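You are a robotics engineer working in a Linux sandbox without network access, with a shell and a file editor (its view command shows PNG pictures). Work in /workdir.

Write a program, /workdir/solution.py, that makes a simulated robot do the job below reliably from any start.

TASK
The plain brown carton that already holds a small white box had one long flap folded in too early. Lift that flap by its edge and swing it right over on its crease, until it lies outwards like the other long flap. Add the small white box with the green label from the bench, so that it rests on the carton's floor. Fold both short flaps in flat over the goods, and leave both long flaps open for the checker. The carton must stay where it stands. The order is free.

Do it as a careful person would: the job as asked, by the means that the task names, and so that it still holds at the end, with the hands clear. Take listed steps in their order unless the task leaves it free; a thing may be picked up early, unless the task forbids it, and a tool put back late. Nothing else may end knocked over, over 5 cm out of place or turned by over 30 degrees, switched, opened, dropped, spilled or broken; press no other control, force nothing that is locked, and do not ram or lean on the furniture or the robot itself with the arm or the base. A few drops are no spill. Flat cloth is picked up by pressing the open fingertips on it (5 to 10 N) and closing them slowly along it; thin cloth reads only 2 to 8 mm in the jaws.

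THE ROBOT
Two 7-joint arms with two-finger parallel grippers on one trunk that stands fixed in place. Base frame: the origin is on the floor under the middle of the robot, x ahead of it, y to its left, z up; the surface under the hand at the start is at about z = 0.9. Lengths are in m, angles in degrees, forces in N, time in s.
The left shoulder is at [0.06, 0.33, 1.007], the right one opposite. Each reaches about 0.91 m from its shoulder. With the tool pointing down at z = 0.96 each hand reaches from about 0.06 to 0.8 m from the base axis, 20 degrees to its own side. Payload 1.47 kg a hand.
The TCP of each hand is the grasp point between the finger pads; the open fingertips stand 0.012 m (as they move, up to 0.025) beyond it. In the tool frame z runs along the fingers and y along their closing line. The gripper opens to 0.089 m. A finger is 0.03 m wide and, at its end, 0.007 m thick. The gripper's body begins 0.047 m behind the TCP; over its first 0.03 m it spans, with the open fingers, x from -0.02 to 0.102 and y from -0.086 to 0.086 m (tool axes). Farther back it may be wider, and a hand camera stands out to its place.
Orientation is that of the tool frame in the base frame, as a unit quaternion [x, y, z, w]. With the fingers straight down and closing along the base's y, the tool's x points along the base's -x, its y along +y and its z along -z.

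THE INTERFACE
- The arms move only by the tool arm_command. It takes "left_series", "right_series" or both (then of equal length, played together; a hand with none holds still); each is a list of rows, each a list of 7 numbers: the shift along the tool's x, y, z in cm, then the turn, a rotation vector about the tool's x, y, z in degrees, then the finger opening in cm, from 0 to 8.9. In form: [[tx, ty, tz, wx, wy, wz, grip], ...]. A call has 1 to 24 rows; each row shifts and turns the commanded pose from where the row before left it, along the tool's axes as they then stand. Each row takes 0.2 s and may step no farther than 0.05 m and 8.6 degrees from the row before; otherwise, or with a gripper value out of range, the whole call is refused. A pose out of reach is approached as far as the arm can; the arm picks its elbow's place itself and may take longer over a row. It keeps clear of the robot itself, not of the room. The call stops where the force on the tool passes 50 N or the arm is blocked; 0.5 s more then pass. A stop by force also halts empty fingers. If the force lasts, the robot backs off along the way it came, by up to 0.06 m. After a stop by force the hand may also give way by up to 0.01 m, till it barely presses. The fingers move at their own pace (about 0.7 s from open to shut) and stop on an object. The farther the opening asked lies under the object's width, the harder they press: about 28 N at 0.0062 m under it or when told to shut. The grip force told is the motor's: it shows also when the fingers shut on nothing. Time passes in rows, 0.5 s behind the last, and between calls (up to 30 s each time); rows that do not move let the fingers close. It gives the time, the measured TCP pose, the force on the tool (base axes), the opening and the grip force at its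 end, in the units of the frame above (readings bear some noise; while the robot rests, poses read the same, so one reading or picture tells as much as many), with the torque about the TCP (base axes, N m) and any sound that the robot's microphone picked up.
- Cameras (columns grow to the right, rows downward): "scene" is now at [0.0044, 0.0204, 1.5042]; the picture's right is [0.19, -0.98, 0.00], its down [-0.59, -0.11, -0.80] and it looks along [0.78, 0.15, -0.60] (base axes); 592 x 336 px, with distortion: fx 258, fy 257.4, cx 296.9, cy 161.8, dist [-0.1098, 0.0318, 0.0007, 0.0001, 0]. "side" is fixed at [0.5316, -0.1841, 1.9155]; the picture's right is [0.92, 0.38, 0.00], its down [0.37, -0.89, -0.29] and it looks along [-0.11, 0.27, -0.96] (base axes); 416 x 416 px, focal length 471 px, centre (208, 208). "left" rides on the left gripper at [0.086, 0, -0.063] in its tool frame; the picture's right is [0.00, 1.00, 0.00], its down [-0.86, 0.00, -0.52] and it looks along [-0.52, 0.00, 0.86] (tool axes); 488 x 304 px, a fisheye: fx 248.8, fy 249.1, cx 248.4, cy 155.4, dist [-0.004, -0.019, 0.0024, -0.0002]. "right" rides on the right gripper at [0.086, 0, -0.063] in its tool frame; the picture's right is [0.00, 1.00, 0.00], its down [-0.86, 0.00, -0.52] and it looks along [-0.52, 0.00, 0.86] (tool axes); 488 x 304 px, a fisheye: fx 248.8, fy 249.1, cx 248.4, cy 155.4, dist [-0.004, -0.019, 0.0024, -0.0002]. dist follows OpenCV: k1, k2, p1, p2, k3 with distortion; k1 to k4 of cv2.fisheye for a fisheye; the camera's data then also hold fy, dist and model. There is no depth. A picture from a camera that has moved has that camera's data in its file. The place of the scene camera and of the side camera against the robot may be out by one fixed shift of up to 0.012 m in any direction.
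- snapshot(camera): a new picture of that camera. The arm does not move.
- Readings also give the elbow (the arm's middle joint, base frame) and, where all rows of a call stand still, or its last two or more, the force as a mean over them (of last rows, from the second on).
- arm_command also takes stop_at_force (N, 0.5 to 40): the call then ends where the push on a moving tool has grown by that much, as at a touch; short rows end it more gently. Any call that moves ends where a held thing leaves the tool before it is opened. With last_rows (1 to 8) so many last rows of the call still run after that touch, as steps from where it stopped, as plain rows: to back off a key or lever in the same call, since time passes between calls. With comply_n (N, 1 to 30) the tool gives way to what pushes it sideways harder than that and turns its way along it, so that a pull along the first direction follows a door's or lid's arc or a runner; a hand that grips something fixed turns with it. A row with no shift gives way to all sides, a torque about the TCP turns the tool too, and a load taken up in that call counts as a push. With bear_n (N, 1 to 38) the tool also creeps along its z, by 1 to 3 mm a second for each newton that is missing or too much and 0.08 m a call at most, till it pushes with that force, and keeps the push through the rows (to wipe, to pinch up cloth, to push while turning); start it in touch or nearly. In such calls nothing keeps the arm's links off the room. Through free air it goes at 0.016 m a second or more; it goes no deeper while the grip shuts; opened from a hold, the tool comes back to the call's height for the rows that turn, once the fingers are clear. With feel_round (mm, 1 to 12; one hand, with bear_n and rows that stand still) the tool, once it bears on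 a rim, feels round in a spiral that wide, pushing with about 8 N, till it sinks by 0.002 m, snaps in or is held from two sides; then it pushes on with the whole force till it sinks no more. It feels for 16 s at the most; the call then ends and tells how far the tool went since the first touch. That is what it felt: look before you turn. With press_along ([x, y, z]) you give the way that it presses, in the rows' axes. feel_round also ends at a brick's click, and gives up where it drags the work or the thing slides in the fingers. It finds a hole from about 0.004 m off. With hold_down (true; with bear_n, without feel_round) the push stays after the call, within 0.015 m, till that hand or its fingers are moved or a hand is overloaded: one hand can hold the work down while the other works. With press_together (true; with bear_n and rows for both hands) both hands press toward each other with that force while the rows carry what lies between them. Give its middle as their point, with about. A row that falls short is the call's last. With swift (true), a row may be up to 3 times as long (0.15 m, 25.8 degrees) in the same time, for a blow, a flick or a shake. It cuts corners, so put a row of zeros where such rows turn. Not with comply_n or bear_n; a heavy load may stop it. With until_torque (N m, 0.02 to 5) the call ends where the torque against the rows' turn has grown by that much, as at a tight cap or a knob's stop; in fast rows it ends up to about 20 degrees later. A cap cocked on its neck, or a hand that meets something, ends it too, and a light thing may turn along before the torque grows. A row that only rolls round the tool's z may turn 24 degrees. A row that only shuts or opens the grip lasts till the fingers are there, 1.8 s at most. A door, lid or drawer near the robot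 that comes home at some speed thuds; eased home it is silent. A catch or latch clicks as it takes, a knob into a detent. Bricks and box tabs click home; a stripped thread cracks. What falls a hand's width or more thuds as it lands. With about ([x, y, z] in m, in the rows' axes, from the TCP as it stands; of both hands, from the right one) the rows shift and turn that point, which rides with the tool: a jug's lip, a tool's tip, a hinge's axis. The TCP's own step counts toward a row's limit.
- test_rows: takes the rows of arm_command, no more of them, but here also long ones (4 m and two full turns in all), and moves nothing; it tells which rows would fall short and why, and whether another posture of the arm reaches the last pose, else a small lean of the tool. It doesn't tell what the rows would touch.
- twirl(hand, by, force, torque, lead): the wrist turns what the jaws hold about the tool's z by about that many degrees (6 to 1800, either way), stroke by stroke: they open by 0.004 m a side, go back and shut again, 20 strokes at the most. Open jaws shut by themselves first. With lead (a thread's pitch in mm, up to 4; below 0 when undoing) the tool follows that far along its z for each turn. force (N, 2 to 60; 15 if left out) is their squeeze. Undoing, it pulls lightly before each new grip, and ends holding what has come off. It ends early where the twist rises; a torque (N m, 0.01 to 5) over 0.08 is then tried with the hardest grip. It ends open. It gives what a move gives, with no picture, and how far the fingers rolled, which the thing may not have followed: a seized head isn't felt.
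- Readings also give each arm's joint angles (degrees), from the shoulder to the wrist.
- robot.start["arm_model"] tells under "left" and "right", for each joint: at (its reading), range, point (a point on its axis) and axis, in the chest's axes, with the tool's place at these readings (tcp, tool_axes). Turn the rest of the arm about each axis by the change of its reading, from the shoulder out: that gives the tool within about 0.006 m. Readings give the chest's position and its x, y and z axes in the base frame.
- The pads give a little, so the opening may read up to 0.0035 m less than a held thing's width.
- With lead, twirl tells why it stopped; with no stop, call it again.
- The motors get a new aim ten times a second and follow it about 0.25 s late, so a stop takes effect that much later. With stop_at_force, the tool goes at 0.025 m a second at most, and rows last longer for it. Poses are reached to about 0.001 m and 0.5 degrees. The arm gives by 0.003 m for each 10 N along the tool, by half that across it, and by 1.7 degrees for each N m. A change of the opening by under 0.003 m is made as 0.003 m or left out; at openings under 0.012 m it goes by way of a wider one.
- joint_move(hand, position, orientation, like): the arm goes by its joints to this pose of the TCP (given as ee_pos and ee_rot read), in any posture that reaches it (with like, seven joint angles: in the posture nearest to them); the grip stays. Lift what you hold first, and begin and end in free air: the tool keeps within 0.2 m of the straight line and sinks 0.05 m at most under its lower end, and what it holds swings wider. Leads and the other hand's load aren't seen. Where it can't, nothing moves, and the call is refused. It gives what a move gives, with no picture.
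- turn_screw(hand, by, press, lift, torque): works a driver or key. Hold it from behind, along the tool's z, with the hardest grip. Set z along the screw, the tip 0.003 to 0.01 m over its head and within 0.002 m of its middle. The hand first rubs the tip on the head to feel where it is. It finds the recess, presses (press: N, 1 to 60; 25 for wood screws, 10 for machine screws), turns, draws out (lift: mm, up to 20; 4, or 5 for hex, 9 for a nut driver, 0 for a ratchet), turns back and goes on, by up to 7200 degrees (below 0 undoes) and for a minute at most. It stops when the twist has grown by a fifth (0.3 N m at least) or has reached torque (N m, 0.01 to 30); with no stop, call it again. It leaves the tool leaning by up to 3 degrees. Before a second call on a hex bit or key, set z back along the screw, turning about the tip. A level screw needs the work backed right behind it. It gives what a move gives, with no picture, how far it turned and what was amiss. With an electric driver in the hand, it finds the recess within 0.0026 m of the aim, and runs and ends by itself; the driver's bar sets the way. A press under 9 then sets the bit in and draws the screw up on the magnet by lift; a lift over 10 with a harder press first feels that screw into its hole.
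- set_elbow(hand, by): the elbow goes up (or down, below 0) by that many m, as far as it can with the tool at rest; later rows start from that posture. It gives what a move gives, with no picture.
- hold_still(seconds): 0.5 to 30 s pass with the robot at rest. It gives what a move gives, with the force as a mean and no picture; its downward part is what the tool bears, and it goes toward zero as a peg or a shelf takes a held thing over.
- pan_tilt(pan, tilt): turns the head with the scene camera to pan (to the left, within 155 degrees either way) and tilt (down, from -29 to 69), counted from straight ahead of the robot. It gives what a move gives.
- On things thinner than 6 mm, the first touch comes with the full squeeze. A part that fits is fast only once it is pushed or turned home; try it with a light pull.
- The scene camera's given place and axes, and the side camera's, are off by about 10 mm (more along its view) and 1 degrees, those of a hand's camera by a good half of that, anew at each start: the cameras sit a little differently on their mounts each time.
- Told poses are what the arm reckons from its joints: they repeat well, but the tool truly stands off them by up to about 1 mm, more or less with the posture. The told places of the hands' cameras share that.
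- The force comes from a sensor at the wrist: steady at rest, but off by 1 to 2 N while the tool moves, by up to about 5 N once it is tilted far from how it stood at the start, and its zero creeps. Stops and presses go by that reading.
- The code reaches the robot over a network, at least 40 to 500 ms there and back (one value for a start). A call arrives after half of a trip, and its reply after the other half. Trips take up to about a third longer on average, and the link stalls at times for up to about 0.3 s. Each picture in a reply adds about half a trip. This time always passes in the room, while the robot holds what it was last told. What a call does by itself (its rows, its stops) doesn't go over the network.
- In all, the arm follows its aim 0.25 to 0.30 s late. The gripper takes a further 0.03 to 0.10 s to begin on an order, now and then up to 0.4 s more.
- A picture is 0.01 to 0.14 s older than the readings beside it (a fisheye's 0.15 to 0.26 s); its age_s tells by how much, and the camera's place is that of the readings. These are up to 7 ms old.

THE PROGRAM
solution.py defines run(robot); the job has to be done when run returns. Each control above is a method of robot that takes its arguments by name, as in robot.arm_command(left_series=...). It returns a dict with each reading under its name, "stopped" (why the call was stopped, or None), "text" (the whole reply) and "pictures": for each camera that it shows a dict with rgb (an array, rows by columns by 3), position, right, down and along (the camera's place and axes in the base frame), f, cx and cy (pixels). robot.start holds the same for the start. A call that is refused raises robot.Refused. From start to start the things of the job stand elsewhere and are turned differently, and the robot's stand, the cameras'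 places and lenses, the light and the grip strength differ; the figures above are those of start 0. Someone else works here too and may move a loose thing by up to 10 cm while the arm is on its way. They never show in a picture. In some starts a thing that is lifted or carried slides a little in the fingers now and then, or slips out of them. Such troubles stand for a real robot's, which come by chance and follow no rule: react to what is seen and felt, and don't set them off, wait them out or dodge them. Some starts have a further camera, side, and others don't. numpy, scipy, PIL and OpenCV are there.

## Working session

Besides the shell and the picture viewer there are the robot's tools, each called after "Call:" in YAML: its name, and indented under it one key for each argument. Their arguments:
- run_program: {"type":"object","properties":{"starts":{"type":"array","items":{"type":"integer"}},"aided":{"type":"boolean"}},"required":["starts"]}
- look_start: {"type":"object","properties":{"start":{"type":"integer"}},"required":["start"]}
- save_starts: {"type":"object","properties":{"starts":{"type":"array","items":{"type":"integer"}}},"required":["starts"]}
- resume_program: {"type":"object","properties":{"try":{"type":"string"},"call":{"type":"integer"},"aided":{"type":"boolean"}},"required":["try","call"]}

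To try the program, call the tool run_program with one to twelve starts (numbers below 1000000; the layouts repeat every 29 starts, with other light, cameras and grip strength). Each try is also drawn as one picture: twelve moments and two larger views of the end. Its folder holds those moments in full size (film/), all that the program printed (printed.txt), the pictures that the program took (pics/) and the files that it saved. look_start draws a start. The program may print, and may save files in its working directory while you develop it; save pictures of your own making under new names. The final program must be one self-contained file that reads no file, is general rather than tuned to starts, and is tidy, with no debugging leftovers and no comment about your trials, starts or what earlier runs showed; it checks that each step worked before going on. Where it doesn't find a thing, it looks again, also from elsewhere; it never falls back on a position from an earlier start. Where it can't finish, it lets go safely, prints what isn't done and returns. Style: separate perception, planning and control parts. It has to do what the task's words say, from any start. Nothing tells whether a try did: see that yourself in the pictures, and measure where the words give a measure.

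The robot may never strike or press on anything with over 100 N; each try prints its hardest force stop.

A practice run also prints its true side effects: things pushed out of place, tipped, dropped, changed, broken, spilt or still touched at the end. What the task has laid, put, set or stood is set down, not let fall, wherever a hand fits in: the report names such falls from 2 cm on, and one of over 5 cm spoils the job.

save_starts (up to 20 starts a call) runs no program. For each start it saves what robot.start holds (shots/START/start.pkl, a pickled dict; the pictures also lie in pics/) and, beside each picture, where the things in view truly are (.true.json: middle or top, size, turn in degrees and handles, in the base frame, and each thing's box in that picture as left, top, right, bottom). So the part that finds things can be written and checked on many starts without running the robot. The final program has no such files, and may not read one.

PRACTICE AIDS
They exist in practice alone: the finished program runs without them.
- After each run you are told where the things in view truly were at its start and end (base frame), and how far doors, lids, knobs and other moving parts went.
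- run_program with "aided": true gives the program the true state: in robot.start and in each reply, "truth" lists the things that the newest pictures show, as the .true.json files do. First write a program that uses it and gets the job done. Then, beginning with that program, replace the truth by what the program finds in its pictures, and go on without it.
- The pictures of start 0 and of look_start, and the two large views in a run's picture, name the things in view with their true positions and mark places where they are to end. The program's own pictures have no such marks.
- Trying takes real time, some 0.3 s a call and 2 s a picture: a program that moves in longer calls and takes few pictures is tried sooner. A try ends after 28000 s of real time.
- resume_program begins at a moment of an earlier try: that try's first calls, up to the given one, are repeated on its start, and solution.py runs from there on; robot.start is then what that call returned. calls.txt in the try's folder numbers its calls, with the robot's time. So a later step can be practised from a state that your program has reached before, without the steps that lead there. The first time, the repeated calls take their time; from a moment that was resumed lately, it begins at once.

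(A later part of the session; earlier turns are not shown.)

```bash
cd /workdir && cat src/d_plan.py
```

```text
# ----------------------------------------------------------------------------- planning

ARM_FOLDED, ARM_LENGTH = 0.2, 0.64          # from the shoulder to the wrist, a little short of the elbow's stops
LEAST_GAP = 0.003
BITE = 0.02                                 # how far the fingertips reach past a flap's edge
STAND_OFFS = (0.12, 0.05, 0.0)              # where the hand stops to look on its way down to the box
ROOM = 0.03                                 # kept round the carried box, in case it slides
LEG = 0.11                                  # how far it is carried between two looks at it
LIFT = 0.011                                # how far the box is lifted to see whether it is held
RELAY_COST = 12.0
DETOUR_COST = 20.0


@dataclass
class Surroundings:
    blocks: list
    bench: Bench = None

    def gap(self, points):
        """The least distance from anything, for each set of points (any shape by n by 3)."""
        gaps = points[..., 2] - BENCH_Z
        for thing in self.blocks + [self.bench] * (self.bench is not None):
            gaps = np.minimum(gaps, thing.distance(points))
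        return gaps.min(-1)


def tightness(gap, wanted):
    """The cost of passing something by less than the wanted gap."""
    return np.where(gap < LEAST_GAP, 1e6, 10 * np.maximum(0, 1 - gap / wanted) ** 2)


def failures(tool, spurned):
    """How often something has failed from about this pose."""
    return sum(norm(tool.place - bad.place) < 0.012 and tool.angle_to(bad) < 20 for bad in spurned)


def nearest_first(place):
    return sorted(SHOULDERS, key=lambda side: norm(place - SHOULDERS[side]))


def bearing(side, place):
    return heading(place - SHOULDERS[side])


def twist(side, tool):
    """The hand's turn against its arm, from 0 to 360. The wrist can't pass from the one to the other."""
    return (heading(-tool.axes[:, 0]) - bearing(side, tool.place)) % 360


def arm_span(side, tool):
    """From the shoulder to the forearm's end."""
    across = tool.to_local(SHOULDERS[side]) * (1, 1, 0)
    return tool.to_base(WRIST + WRIST_OFFSET * across / norm(across)) - SHOULDERS[side]


def within_length(side, tool):
    return norm(arm_span(side, tool)) < ARM_LENGTH


def highest_elbow(side, tool):
    """The height that the elbow can rise to with the hand at tool."""
    span = arm_span(side, tool)
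    bend = np.arccos(np.clip((UPPER_ARM ** 2 + span @ span - FOREARM ** 2) / (2 * UPPER_ARM * norm(span)), -1, 1))
    return SHOULDERS[side][2] + UPPER_ARM * np.sin(np.arcsin(span[2] / norm(span)) + bend)


def in_reach(side, *tools):
    return all(ARM_FOLDED < norm(arm_span(side, tool)) < ARM_LENGTH and 20 <= twist(side, tool) <= 340
               for tool in tools)


def survey_pose(side):
    """From here the hand's camera overlooks its half of the bench, and the arm hides little from the head."""
    sign = np.sign(SHOULDERS[side][1])
    return Pose(np.array([0.38, sign * 0.27, 1.27]), tool_axes(sign * 15, 15))


def rest_pose(side):
    """Out of the other arm's way."""
    sign = np.sign(SHOULDERS[side][1])
    return Pose(np.array([0.3, sign * 0.46, 1.27]), tool_axes(sign * 90, 0))


def viewpoints(side, target, height):
    """Two poses side by side, from which the hand's camera looks down on target."""
    yaw = bearing(side, target) + 180
    poses = []
    for sideways in (-0.06, 0.06):
        tool = Pose(np.array([*target[:2], BENCH_Z + height]), tool_axes(yaw, 30))
        tool = tool.shifted(tool.axes @ (-0.086, sideways, 0.063))
        while not within_length(side, tool):
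            tool = tool.shifted(turn("z", yaw) @ (0.01, 0, 0))
        poses.append(tool)
    return poses


def glide(side, start, end, via=()):
    """Poses on straight lines from start to end; the hand turns the way round that the wrist can follow."""
    corners = np.array([start.place, *via, end.place])
    gone = np.concatenate([[0], np.cumsum(norm(np.diff(corners, axis=0)) + 1e-6)])
    yaws = [bearing(side, tool.place) + twist(side, tool) for tool in (start, end)]
    tilts = Slerp([0, 1], Rotation.from_matrix([turn("z", -yaw) @ tool.axes for yaw, tool in zip(yaws, (start, end))]))
    shares = np.linspace(0, 1, 2 + int(max(gone[-1] / 0.025, abs(yaws[1] - yaws[0]) / 7)))
    return [Pose(np.array([np.interp(share * gone[-1], gone, column) for column in corners.T]),
                 turn("z", np.interp(share, (0, 1), yaws)) @ tilts(share).as_matrix()) for share in shares]


def plan_heights(side, line, shape, surroundings, room):
    """Raises and lowers the poses of line so that shape (points in the tool frame) passes everything.

    The path keeps room where it can, and otherwise stays low. Gives its cost and its poses.
    """
    first, last = line[0].place[2], line[-1].place[2]
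    heights = np.union1d(np.arange(BENCH_Z + 0.03, 1.32, 0.012), [first, last])
    order = np.arange(len(heights))
    totals, entries = np.where(heights == first, 0.0, np.inf), []
    for tool in line:
        lifts = (heights - tool.place[2])[:, None] * UP
        tolls = 0.1 + (heights - BENCH_Z) + tightness(surroundings.gap(tool.to_base(shape) + lifts[:, None]), room)
        tolls += [0 if within_length(side, tool.shifted(lift)) else 1e6 for lift in lifts]
        tolls[totals == 0] = 0.1
        climbed = np.cumsum(tolls)
        options = totals + np.abs(climbed[:, None] - climbed) + tolls[np.minimum(order[:, None], order)]
        entries.append(options.argmin(1))
        totals = options.min(1)
    level = np.searchsorted(heights, last)
    cost, path = totals[level], []
    for tool, entry in zip(line[::-1], entries[::-1]):
        path += [tool.shifted((heights[k] - tool.place[2]) * UP) for k in dict.fromkeys((level, entry[level]))]
        level = entry[level]
    return cost, path[::-1]


def plan_travel(side, start, end, opening, surroundings):
    """The empty hand's way from start to end."""
    line, shape = glide(side, start, end), hand_points(opening)
    gaps = surroundings.gap(np.array([tool.to_base(shape) for tool in line]))
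    if gaps.min() >= min(0.03, gaps[0], gaps[-1]) and all(within_length(side, tool) for tool in line[1:]):
        return line
    return plan_heights(side, line, shape, surroundings, 0.04)[1]


@dataclass
class Stroke:
    """A push on a flap with the shut fingers."""
    side: str
    entry: Pose
    swing: list
    end: Pose


def strokes(carton, name, target, others):
    """Ways for the fingertips to come in behind the flap's edge and swing it to the target angle, the best first."""
    now, flat = carton.angles[name], carton.flap_frame(name, 0)
    way = np.sign(target - now)

    def touch(axes, along, angle):
        """The flap's edge rests on the fingers' side or, once it leans away from them, their tips on its face."""
        frame = carton.flap_frame(name, angle)
        push = way * frame.axes[:, 2] @ axes
        point = frame.to_base((FLAP_LENGTH, along, -way * CARD / 2))
        point += BITE * (axes[:, 2] if push[2] < 0 else -frame.axes[:, 0])
        corner = np.clip(4 * push[:2], -1, 1) * (0.015, 0.007)
        return Pose(point - axes @ (*corner, fingertip_reach(0.0)), axes)

    # The fingers' narrow sides come first: their backs have a step that catches the flap's edge.
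    for spin, roll, along, lean, side in product((0, 180, 90, -90), (0, 35, -35), (0, 0.05, -0.05), (40, 20, 0, 60),
                                                 nearest_first(flat.place)):
        axes = tool_axes(heading(way * flat.axes[:, 0]), lean, roll) @ turn("z", spin)
        if way * carton.flap_frame(name, now).axes[:, 2] @ axes[:, 2] < -0.7:
            continue
        swing = [touch(axes, along, angle) for angle in np.arange(now - 12 * way, target - 12 * way, 6 * way)]
        stroke = Stroke(side, swing[0].backed(0.05), swing + [touch(axes, along, target - 10 * way)],
                        touch(axes, along, target))
        poses = [stroke.entry, *stroke.swing, stroke.end]
        hand = np.array([tool.to_base(hand_points(0.0)) for tool in poses])
        if (in_reach(side, *poses) and others.gap(hand).min() > 0.008
                and carton.flap(name).distance(hand[:2]).min() > 0.005):
            yield stroke


@dataclass(eq=False)
class Grip:
    held: Block                             # the box in the tool frame
    width: float                            # the opening at which the fingers meet it
    opening: float                          # the opening on the way down
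    cost: float
    square: bool                            # whether the pads lie flat on the box's sides

    @property
    def pads(self):
        return np.array([0, 0, fingertip_reach(self.width) - 0.01])

    @property
    def firm(self):
        return self.held.distance(self.pads) < -0.003

    def tool_at(self, box):
        return box.carry(self.held.relative(Pose(np.zeros(3), np.eye(3))))

    def differs_from(self, other):
        return norm(self.held.place - other.held.place) > 0.003 or self.held.angle_to(other.held) > 3


@lru_cache
def grips(half):
    """Ways to take a box across its y, the plainest first: upright, in the middle and deep."""
    options = []
    for lean, roll, slide, depth, spare in product((0, -12, 12, -24, 24, -36, 36), (0, -12, 12, -24, 24),
                                                   (0, -0.012, 0.012, -0.024, 0.024), (0.026, 0.018, 0.01),
                                                   (0.024, 0.013)):
        axes = tool_axes(0, lean, roll)
        upper = 1 if axes[2, 1] > 0 else -1
        width = (2 * half[1] + depth * abs(axes[2, 1])) / np.cos(np.radians(roll))
        tips = (slide, upper * half[1], half[2]) + axes @ (0, -upper * width / 2, depth)
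        held = Pose(tips, axes).backed(fingertip_reach(width)).relative(Block(np.zeros(3), np.eye(3), np.array(half)))
        cost = abs(lean) / 12 + abs(roll) / 6 + abs(slide) / 0.008 + (0.026 - depth) / 0.004 + (0.024 - spare) / 0.008
        options.append(Grip(held, width, round(min(WIDEST, width + spare), 3), cost, roll == 0 and depth > 0.015))
    return sorted(options, key=lambda grip: grip.cost)


def release_opening(width):
    return round(min(WIDEST, width + 0.007), 3)


class Packing:
    """Where on the carton's floor the box can be set down."""

    def __init__(self, carton, surroundings, half):
        self.carton, self.surroundings, self.known = carton, surroundings, {}
        floor = carton.pose.to_base(grid((-0.006, 0.007), (-0.09, 0.09), 0.003, CARD).reshape(-1, 3))
        self.spots = []
        for yaw in np.arange(0, 360, 7.5):
            box = standing_box(0, 0, 0, carton.yaw + yaw, 2 * np.array(half))
            waist = replace(box, half=box.half * (1, 1, 1e-3)).surface(0.012)
            gaps = surroundings.gap(floor[:, None] + waist)
            if gaps.max() > 0.005:
                self.spots.append((box, floor[gaps > 0.005], gaps[gaps > 0.005]))

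    def best(self, side, grip):
        """The cost of setting the box down with this grip, and the box as it then stands."""
        best = (np.inf, None)
        for box, places, box_gaps in self.spots:
            tool = grip.tool_at(box)
            able = np.array([in_reach(side, tool.shifted(place + (RIM + ROOM) * UP)) for place in places])
            if able.any():
                hand = tool.to_base(hand_points(release_opening(grip.width)))
                gaps = self.surroundings.gap(places[able, None] + hand[hand[:, 2] < 0.2])
                costs = tightness(gaps, 0.009) + tightness(box_gaps[able], 0.012)
                if costs.min() < min(best[0], 1e6):
                    best = (costs.min(), box.shifted(places[able][costs.argmin()]))
        return best

    def cost(self, side, grip):
        key = (side, *grip.held.place)
            self.known[key] = self.best(side, grip)[0] if grip.square else np.inf

    def easiest(self, options):
        """The cost, side and grip with which the box goes in best, if it can be taken as wished."""
        best = (np.inf, None, None)
        for grip, side in product(options, SHOULDERS):
            if grip.cost < best[0] and grip.cost + self.cost(side, grip) < best[0]:
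                best = (grip.cost + self.cost(side, grip), side, grip)
        return best


@dataclass
class Move:
    side: str
    grip: Grip
    box: Block                              # turned by half a turn if the grip is meant that way round
    relay: Block = None                     # where on the bench it goes, if it can't go straight into the carton


def both_ways(box):
    return box, box.turned(turn("z", 180))


def can_take(side, grip, box):
    return in_reach(side, grip.tool_at(box), grip.tool_at(box).backed(STAND_OFFS[0]))


def laden_points(grip):
    return np.vstack([hand_points(round(grip.width, 3)), grip.held.surface(0.012)])


def way_out(start, shape, surroundings):
    """The nearest pose level with start from which shape (points in the tool frame) is free to rise."""
    def cost(shift):
        steps = np.vstack([np.outer((0.3, 0.6), shift), shift + np.outer(np.arange(0, 0.16, 0.02), UP)])
        return norm(shift) / 0.02 + tightness(surroundings.gap(start.to_base(shape) + steps[:, None]), 0.01).sum()

    shifts = [turn("z", yaw) @ (length, 0, 0) for length in (0.015, 0.035, 0.06, 0.09) for yaw in range(0, 360, 45)]
    return start if cost(np.zeros(3)) < 10 else start.shifted(min([np.zeros(3)] + shifts, key=cost))


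def plan_carry(side, grip, start, spot, carton, surroundings):
    """The laden hand's way to above spot: straight, or over the near long flap. None if there is none."""
    end = grip.tool_at(spot).shifted((RIM * carton.contains(spot.place) + ROOM) * UP)
    shape, free, routes = laden_points(grip), start, [()]
    if norm((end.place - start.place)[:2]) > 0.03:
        free = way_out(start, shape, surroundings)
    if carton.contains(spot.place) != carton.contains(start.place):
        inner = spot.place if carton.contains(spot.place) else start.place
        routes.append([carton.pose.to_base((-0.2, carton.pose.to_local(inner)[1], 0.1))])
    lines = [glide(side, start, free)[:-1] + glide(side, free, end, via) for via in routes]
    plans = [plan_heights(side, line, shape, surroundings, ROOM) for line in lines]
    cost, path = min(plans, key=lambda plan: plan[0] + DETOUR_COST * (plan is not plans[0]))
    return path if cost < 1e6 else None


def legs_of(path):
    """The path cut into about equal parts."""
    gone = np.cumsum([norm(after.place - before.place) + 0.002 * before.angle_to(after)
                      for before, after in zip(path, path[1:])]) + 1e-6
    numbers = np.ceil(gone / gone[-1] * np.ceil(gone[-1] / LEG))
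    return [[pose for pose, its in zip(path[1:], numbers) if its == number] for number in np.unique(numbers)]


def bench_spots(box, surroundings):
    """The box as it would stand at roomy places on the bench, the nearest first."""
    bench = surroundings.bench
    places = bench.floor[::4, ::4][bench.inland[::4, ::4] > 0.08]
    roomy = [thing.distance(places[:, None] + np.outer((0.03, 0.07, 0.11, 0.15), UP)).min(1) > 0.11
             for thing in surroundings.blocks + [bench]]
    spots = [standing_box(*place, heading(box.axes[:, 0]), 2 * box.half) for place in places[np.all(roomy, axis=0)]]
    return sorted(spots, key=lambda spot: norm(spot.place - box.place))


def first_reached(side, grip, start, spots, carton, surroundings):
    """One of the first spots at which the box can be set down with this grip, and the way there; else None."""
    hand = hand_points(release_opening(grip.width))
    fitting = (spot for spot in spots if can_take(side, grip, spot)
               and surroundings.gap(grip.tool_at(spot).to_base(hand)) > LEAST_GAP)
    for spot in islice(fitting, 0, 9, 4):
        path = plan_carry(side, grip, start, spot, carton, surroundings)
        if path:
            return spot, path
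    return None


def taking_cost(move, surroundings, spurned):
    """spurned lists poses of the hand from which it didn't work."""
    side, grip, tool = move.side, move.grip, move.grip.tool_at(move.box)
    if not can_take(side, grip, move.box):
        return np.inf
    hand = np.array([tool.backed(by).to_base(hand_points(grip.opening)) for by in (0, 0.02, 0.04, 0.07, 0.11)])
    return (grip.cost + tightness(surroundings.gap(hand).min(), 0.015) + abs(twist(side, tool) - 180) / 180
            + 8 * failures(tool, spurned))


def relayed(move, spots, carton, surroundings):
    """The move with one of the first spots as its goal; None if it reaches none of them."""
    lifted = move.grip.tool_at(move.box).shifted(LIFT * UP)
    way = first_reached(move.side, move.grip, lifted, spots, carton, surroundings)
    return way and replace(move, relay=way[0])


def plan_move(box, packing, surroundings, spurned):
    """The best way to take the box, into the carton or else to a better place on the bench. None if there is none."""
    options = grips(tuple(box.half))
    least, last_side, last_grip = packing.easiest(options)
    if last_grip is None:
        return None
    best, best_cost, spots = None, 1e3, None
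    for grip, (turned, way), side in product(options, enumerate(both_ways(box)), nearest_first(box.place)):
        if grip.cost >= best_cost:
            break
        move = Move(side, grip, way)
        cost = taking_cost(move, surroundings, spurned)
        if cost >= best_cost:
            continue
        if (cost + packing.cost(side, grip) < min(best_cost, cost + least + RELAY_COST)
                and relayed(move, [packing.best(side, grip)[1]], packing.carton, surroundings)):
            best, best_cost = move, cost + packing.cost(side, grip)
        elif cost + least + RELAY_COST < best_cost:
            spots = spots or [spot for spot in bench_spots(box, surroundings)
                              if any(can_take(last_side, last_grip, way) for way in both_ways(spot))]
            move = relayed(move, (both_ways(spot)[turned] for spot in spots), packing.carton, surroundings)
            if move:
                best, best_cost = move, cost + least + RELAY_COST
    return best


def plan_righting(box, carton, surroundings, spurned):
    """A move that tips a toppled box from its side onto its end, or from there onto its bottom.

    Where no hand can do that, one that stands it in the open and turns it. None if there is none.
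    """
    moves = [Move(*parts) for parts in product(SHOULDERS, grips(tuple(box.half)), both_ways(box))]
    costs = np.array([taking_cost(move, surroundings, spurned) for move in moves])
    moves = [moves[k] for k in np.argsort(costs) if costs[k] < 1e3]
    spots = bench_spots(box, surroundings)

    def tips(move):
        """The hand comes from the lid, leaning so far that it still points down after the quarter turn."""
        from_lid = move.box is box or box.half.argmin() != 0
        return from_lid and move.grip.square and move.grip.held.axes[2, 0] > 0.55

    def tipped(move):
        level, yaw = BENCH_Z + box.half[0] - box.half[2], heading(move.box.axes[:, 0])
        for spot, by in product(spots, (0, 45, -45, 90, -90)):
            yield standing_box(*spot.place[:2], level, yaw + by, 2 * box.half).turned(turn("y", 90))

    def turned(move):
        return (replace(spot, axes=turn("z", bearing(move.side, spot.place) + 90)) for spot in spots)

    for candidates, goals in ((filter(tips, moves), tipped), (moves, turned)):
        for move in islice(candidates, 6):
            move = relayed(move, goals(move), carton, surroundings)
            if move:
                return move
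    return None
```

```bash
cd /workdir && cat src/f_job.py
```

```text
# ----------------------------------------------------------------------------- the job

ATTEMPTS = 8
FREE_AIR = BENCH_Z + 0.31                   # above this a hand may stray from its path
HEAD_AIMS = ((8, 45), (35, 50), (-25, 50))
FLAP_SETS = (dict(front=180, back=20, left=125, right=125), dict(front=20, back=180, left=125, right=125))


class Job:
    def __init__(self, robot):
        self.rig = Rig(robot)
        self.carton = self.goods = self.box = self.bench = None
        self.views = []                     # those that show the carton as it now stands
        self.holder = None                  # the side that has the box in its fingers
        self.label = None                   # where on the box its camera saw green
        self.trail = []                     # the way that it has come since it took the box up
        self.fallen = False                 # whether the box fell to where it is
        self.spurned = []                   # poses of a hand from which a stroke or a grip didn't work

    # Moving about and looking

    def fixed_blocks(self):
        return (self.carton.blocks() if self.carton else []) + [self.goods] * (self.goods is not None)

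    def surroundings(self):
        return Surroundings(self.fixed_blocks(), self.bench)

    def travel(self, side, goal):
        """Takes the empty hand to goal."""
        around = Surroundings(self.fixed_blocks() + [self.box] * (self.box is not None), self.bench)
        tool = self.rig.tool(side)
        if norm(tool.place - goal.place) > 0.002 or tool.angle_to(goal) > 1:
            if not self.rig.follow(side, plan_travel(side, tool, goal, self.rig.openings[side], around)[1:]):
                raise Setback(f"the {side} hand was held up on its way")
            if goal.place[2] > FREE_AIR:
                self.rig.unwind_shoulder(side)

    def make_room_for(self, side):
        other = "left" if side == "right" else "right"
        self.travel(other, rest_pose(other))

    def park(self):
        """Both hands go up and to their own sides, the one that is farther over first."""
        for side in sorted(SHOULDERS, key=lambda side: self.rig.tool(side).place[1] * SHOULDERS[side][1]):
            self.travel(side, survey_pose(side))

    def survey(self, aim=HEAD_AIMS[0]):
        self.park()
        self.rig.aim_head(*aim)
        return self.rig.look("scene", "left", "right")

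    def look_down_on(self, target, height, side=None):
        side = side or nearest_first(target)[0]
        self.make_room_for(side)
        views = []
        for pose in viewpoints(side, target, height):
            self.travel(side, pose)
            views += self.rig.look(side)
        return views

    # The carton

    def find_carton(self):
        """Finds the carton, and from it how the cameras sit on their mounts."""
        for side in SHOULDERS:
            self.rig.unwind_wrist(side)
        for aim in HEAD_AIMS:
            views = self.survey(aim)
            support, carton = find_carton(views, FLAP_SETS)
            if support < POSSIBLE:
                continue
            for side in nearest_first(carton.place)[::-1]:
                views += self.look_down_on(carton.place, 0.42, side)
            carton = fit_carton(carton, views, WIDE_SEARCH, calibrate=True)
            if carton_support(views, carton) > LIKELY:
                self.carton, self.views, self.bench = carton, views, Bench(views, carton)
                return
        raise Setback("the carton wasn't found")

    def check_carton(self):
        """Looks at the carton anew, from above and from the sides."""
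        views = self.look_down_on(self.carton.place, 0.42) + self.survey()
        carton = fit_carton(read_flaps(self.carton, views), views, NEAR_SEARCH)
        if carton_support(views, carton) < SURE:
            shifted = fit_carton(read_flaps(fit_carton(self.carton, views, WIDE_SEARCH), views), views, NEAR_SEARCH)
            carton = max(carton, shifted, key=lambda fitted: carton_support(views, fitted))
        if carton_support(views, carton) < LIKELY:
            raise Setback("the carton doesn't look as it should")
        if self.goods is not None:
            self.goods = carton.pose.carry(self.carton.pose.relative(self.goods))
        self.carton, self.views = carton, views

    def swing(self, name, target):
        """Swings one flap on its crease, with the shut fingers behind its edge."""
        others = [self.carton.flap(other) for other in FLAPS if other != name] + self.carton.walls()
        things = [block for block in (self.goods, self.box) if block is not None]
        options = list(islice(strokes(self.carton, name, target, Surroundings(others + things, self.bench)), 4))
        if not options:
            raise Setback(f"no hand gets at the {name} flap")
        stroke = min(options, key=lambda option: failures(option.entry, self.spurned))
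        side = stroke.side
        self.make_room_for(side)
        self.rig.set_opening(side, 0.0)
        self.travel(side, stroke.entry)
        swung = self.rig.feel(side, stroke.swing[0]) and self.rig.follow(side, stroke.swing[1:], 0.01)
        if swung:
            self.rig.feel(side, stroke.end, 0.0015)
            self.carton = replace(self.carton, angles={**self.carton.angles, name: target})
        self.spurned.append(stroke.entry)
        self.rig.follow(side, [self.rig.tool(side).backed(0.04)], 0.015)
        if not swung:
            raise Setback(f"the {side} hand was held up at the {name} flap")

    def flaps_off(self, names, angle, tolerance):
        return [name for name in names if abs(self.carton.angles[name] - angle) > tolerance]

    def set_flaps(self, names, angle, tolerance):
        """Swings those of the flaps that don't lie at angle, and looks whether they then do."""
        wrong = self.flaps_off(names, angle, tolerance)
        for name in wrong:
            self.swing(name, angle)
        if wrong:
            self.check_carton()
        for name in self.flaps_off(names, angle, tolerance):
            raise Setback(f"the {name} flap doesn't lie as it should")

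    def open_long_flaps(self):
        self.set_flaps(LONG_FLAPS, 180.5, 4.5)

    def fold_short_flaps(self):
        self.set_flaps(SHORT_FLAPS, 0.5, 5)

    def find_goods(self):
        floor = self.carton.pose.to_base(grid((-0.05, 0.05), (-0.09, 0.09), 0.008, CARD).reshape(-1, 3))
        views = self.views
        for side in nearest_first(self.carton.place):
            found = find_boxes(views, floor, [GOODS_SIZE], self.carton.blocks())
            if found and found[0][0] > LIKELY:
                self.goods = found[0][1]
                return
            views = self.look_down_on(self.carton.place, 0.34, side)
        raise Setback("the box that the carton should hold wasn't found")

    # The box

    def resting_places(self, middle):
        """Where round middle a box may stand: on the bench, on the carton's floor, on the goods or on a long flap."""
        places = grid(middle[0] + np.array([-0.15, 0.15]), middle[1] + np.array([-0.15, 0.15]), 0.008, BENCH_Z)
        places[self.carton.contains(places), 2] += CARD
        places[self.goods.distance(places + 0.01 * UP) < 0, 2] += 2 * self.goods.half[2]
        on_flaps = [self.carton.flap(name).surface(0.012) for name in LONG_FLAPS if self.fallen]
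        return np.vstack([places.reshape(-1, 3), *on_flaps])

    def inspect(self, place):
        """Looks closely round a place: the evidence for the box there, the box and the views."""
        views = self.look_down_on(place, 0.33)
        support, box = find_box(views, self.resting_places(place), self.fixed_blocks())
        labelled = box is not None and any(label_of(view, box, self.fixed_blocks()).sum() > 20
                                           for view in self.views + views)
        return support + 0.1 * labelled, box, views

    def places_to_inspect(self):
        """Lists of places: where the box was last seen, what looks like it from afar, then the whole bench."""
        if self.box is not None:
            yield [self.box.place]
        places = grid((0.15, 0.75), (-0.6, 0.7), 0.01, BENCH_Z).reshape(-1, 3)
        for aim in HEAD_AIMS:
            views = self.views if aim == HEAD_AIMS[0] else self.survey(aim)
            found = find_boxes(views, places[~self.carton.contains(places)], BOX_STANCES, self.fixed_blocks())
            yield [box.place for box in distinct([pair for pair in found if pair[0] > POSSIBLE], 3, 0.1)]
        yield [np.array([x, y, BENCH_Z]) for x, y in product((0.35, 0.55), (0.4, 0.15, -0.1, -0.35))]

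    def seek_box(self):
        """Notes where the box is and what stands round it."""
        best = (0.0, None, None)
        for places in self.places_to_inspect():
            for place in places:
                best = max(best, self.inspect(place), key=lambda sighting: sighting[0])
                if best[0] > SURE:
                    break
            evidence, box, views = best
            if evidence > (LIKELY + SURE) / 2:
                break
        if evidence < LIKELY:
            raise Setback("the box to add wasn't found")
        self.box = lid_behind(views, box, self.fixed_blocks()) if box.half.argmin() == 0 else box
        self.bench = Bench(self.views + views, self.carton, box)

    def box_is_packed(self):
        lowest = np.sort(self.box.corners()[:, 2])[:4]
        return self.carton.contains(self.box.corners()).all() and np.all(lowest < BENCH_Z + CARD + 0.006)

    def take_box(self, move):
        """Goes down to the box in stages, making sure at each that it is still there, and grips it."""
        side, grip, box = move.side, move.grip, move.box
        self.make_room_for(side)
        self.rig.set_opening(side, grip.opening)
        self.travel(side, grip.tool_at(box).backed(STAND_OFFS[0]))
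        for stand_off in STAND_OFFS:
            goal = grip.tool_at(box).backed(stand_off)
            untouched = stand_off == STAND_OFFS[0] or self.rig.feel(side, goal)
            views = self.rig.look(side)
            support, seen = track_box(box, views, self.fixed_blocks(), STANDING)
            moved = support < LIKELY or norm(seen.place - box.place) > 0.008 or seen.angle_to(box) > 6
            if moved or not untouched:
                self.rig.follow(side, [goal.backed(STAND_OFFS[0] - stand_off)], 0.015)
                raise Setback("the box was moved" if moved else "the hand met something beside the box")
            box = seen
        self.label = label_of(views[0], box, self.fixed_blocks())
        self.holder, self.trail = side, [goal.shifted(LIFT * UP)]
        self.rig.set_opening(side, 2 * box.half[1] - 0.012)
        self.rig.follow(side, self.trail, 0.006)
        return replace(grip, held=goal.relative(box))

    def check_hold(self, grip):
        """The grip as it is now: the box may have slid in the fingers."""
        side = self.holder
        (view,), tool = self.rig.look(side), self.rig.tool(side)
        self.box = tool.carry(grip.held)
        if not 2 * self.box.half[1] - 0.006 < self.rig.width(side) < grip.width + 0.008:
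            self.fallen = True
            raise Setback("the box slipped out of the fingers")
        self.box = find_held(self.box, self.label, tool.to_base(grip.pads), view, self.fixed_blocks(),
                             STEADY if grip.square else TWISTING)
        return replace(grip, held=tool.relative(self.box))

    def plan_way(self, grip, packing, relay):
        """Where the held box goes, and the way there. One that sits badly goes back on the bench."""
        side, surroundings = self.holder, self.surroundings()
        tool = self.rig.tool(side)
        choices = [[relay]] if relay else []
        if not relay and (grip.firm or self.carton.contains(self.box.place)):
            choices.append(list(filter(None, [packing.best(side, grip)[1]])))
        for spots, rise in product(choices + [bench_spots(self.box, surroundings)], (0, ROOM, 2 * ROOM)):
            way = first_reached(side, grip, tool.shifted(rise * UP), spots, self.carton, surroundings)
            if way:
                return way[0], [tool] + way[1]
        raise Setback("there is no way for the box as it is held")

    def put_box(self, grip, packing, relay):
        """Carries the box, looking after each leg how it sits, and lowers it till it rests."""
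        side, planned, lowered = self.holder, None, False
        for _ in range(30):
            grip = self.check_hold(grip)
            if lowered and self.rests_on(spot):
                self.trail, self.fallen = [], False
                return
            if lowered:
                self.rig.follow(side, [self.rig.tool(side).shifted(ROOM * UP)], 0.01)
            if lowered or planned is None or grip.differs_from(planned):
                spot, path = self.plan_way(grip, packing, relay)
                planned, legs, lowered = grip, legs_of(path), False
                relay = None if self.carton.contains(spot.place) else spot
            if not legs:
                lowered = True
                if self.rig.feel(side, grip.tool_at(spot).shifted(0.012 * UP)):
                    self.rig.feel(side, grip.tool_at(spot).shifted(-0.008 * UP), 0.0015)
            elif self.rig.follow(side, legs[0], 0.025):
                self.trail += legs.pop(0)
            else:
                planned = None
        raise Setback("the box can't be set down")

    def rests_on(self, spot):
        return self.box.corners()[:, 2].min() < spot.corners()[:, 2].min() + 0.006 and self.box.angle_to(spot) < 20

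    def let_go(self):
        """Opens the fingers and lifts them clear. A box that isn't set down goes back the way it came."""
        side, rig = self.holder, self.rig
        if side is None:
            return
        if self.trail and rig.grips(side):
            rig.follow(side, [pose.shifted(ROOM * UP) for pose in self.trail[::-1]], 0.025)
            rig.feel(side, self.trail[0].shifted(-ROOM * UP), 0.002)
        self.holder, self.trail = None, []
        rig.set_opening(side, release_opening(rig.width(side) + 0.001))
        tool = rig.tool(side)
        out = np.cross(tool.axes[:, 1], np.cross(UP, tool.axes[:, 1]))
        rig.follow(side, [tool.shifted(0.05 * out)], 0.005, stop_at_force=8)

    def next_move(self, packing):
        """What to do with the box next; None once it is where it belongs."""
        packed, move = self.box_is_packed(), None
        if not lies_flat(self.box):
            move = plan_righting(self.box, self.carton, self.surroundings(), self.spurned)
        if move is None and (self.fallen or not packed):
            move = plan_move(self.box, packing, self.surroundings(), self.spurned)
        if move is None and not packed:
            raise Setback("no hand gets at the box")
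        if move is None and not lies_flat(self.box):
            print("The box lies toppled on the carton's floor, and no hand gets at it to right it.")
        return move

    def add_box(self):
        """Moves the box, by way of a better place on the bench if need be, until it is seen on the carton's floor."""
        self.set_flaps(SHORT_FLAPS, 140, 50)
        if self.goods is None:
            self.find_goods()
        for _ in range(6):
            self.seek_box()
            packing = Packing(self.carton, self.surroundings(), self.box.half)
            move = self.next_move(packing)
            if move is None:
                return
            self.spurned.append(move.grip.tool_at(move.box))
            self.put_box(self.take_box(move), packing, move.relay)
            self.let_go()
        raise Setback("the box won't go in")

    # Setbacks

    def persist(self, step):
        """Does a step. After a setback it lets go, looks at the carton anew and tries again."""
        for attempt in range(1, ATTEMPTS + 1):
            try:
                if attempt > 1 and self.carton:
                    self.let_go()
                    self.check_carton()
                return step()
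            except Setback as setback:
                if attempt == ATTEMPTS:
                    raise
                print(f"Trying again: {setback}.")

    def withdraw(self):
        for action in (self.let_go, self.park):
            with suppress(Setback):
                action()


def run(robot):
    job = Job(robot)
    steps = [("finding the carton", job.find_carton),
             ("opening the long flap", job.open_long_flaps),
             ("adding the box", job.add_box),
             ("folding in the short flaps", job.fold_short_flaps),
             ("leaving both long flaps open", job.open_long_flaps)]
    try:
        while steps:
            job.persist(steps[0][1])
            steps.pop(0)
        print("Done.")
    except Setback as setback:
        print(f"Not done: {', '.join(name for name, _ in steps)} ({setback}).")
    finally:
        job.withdraw()
```

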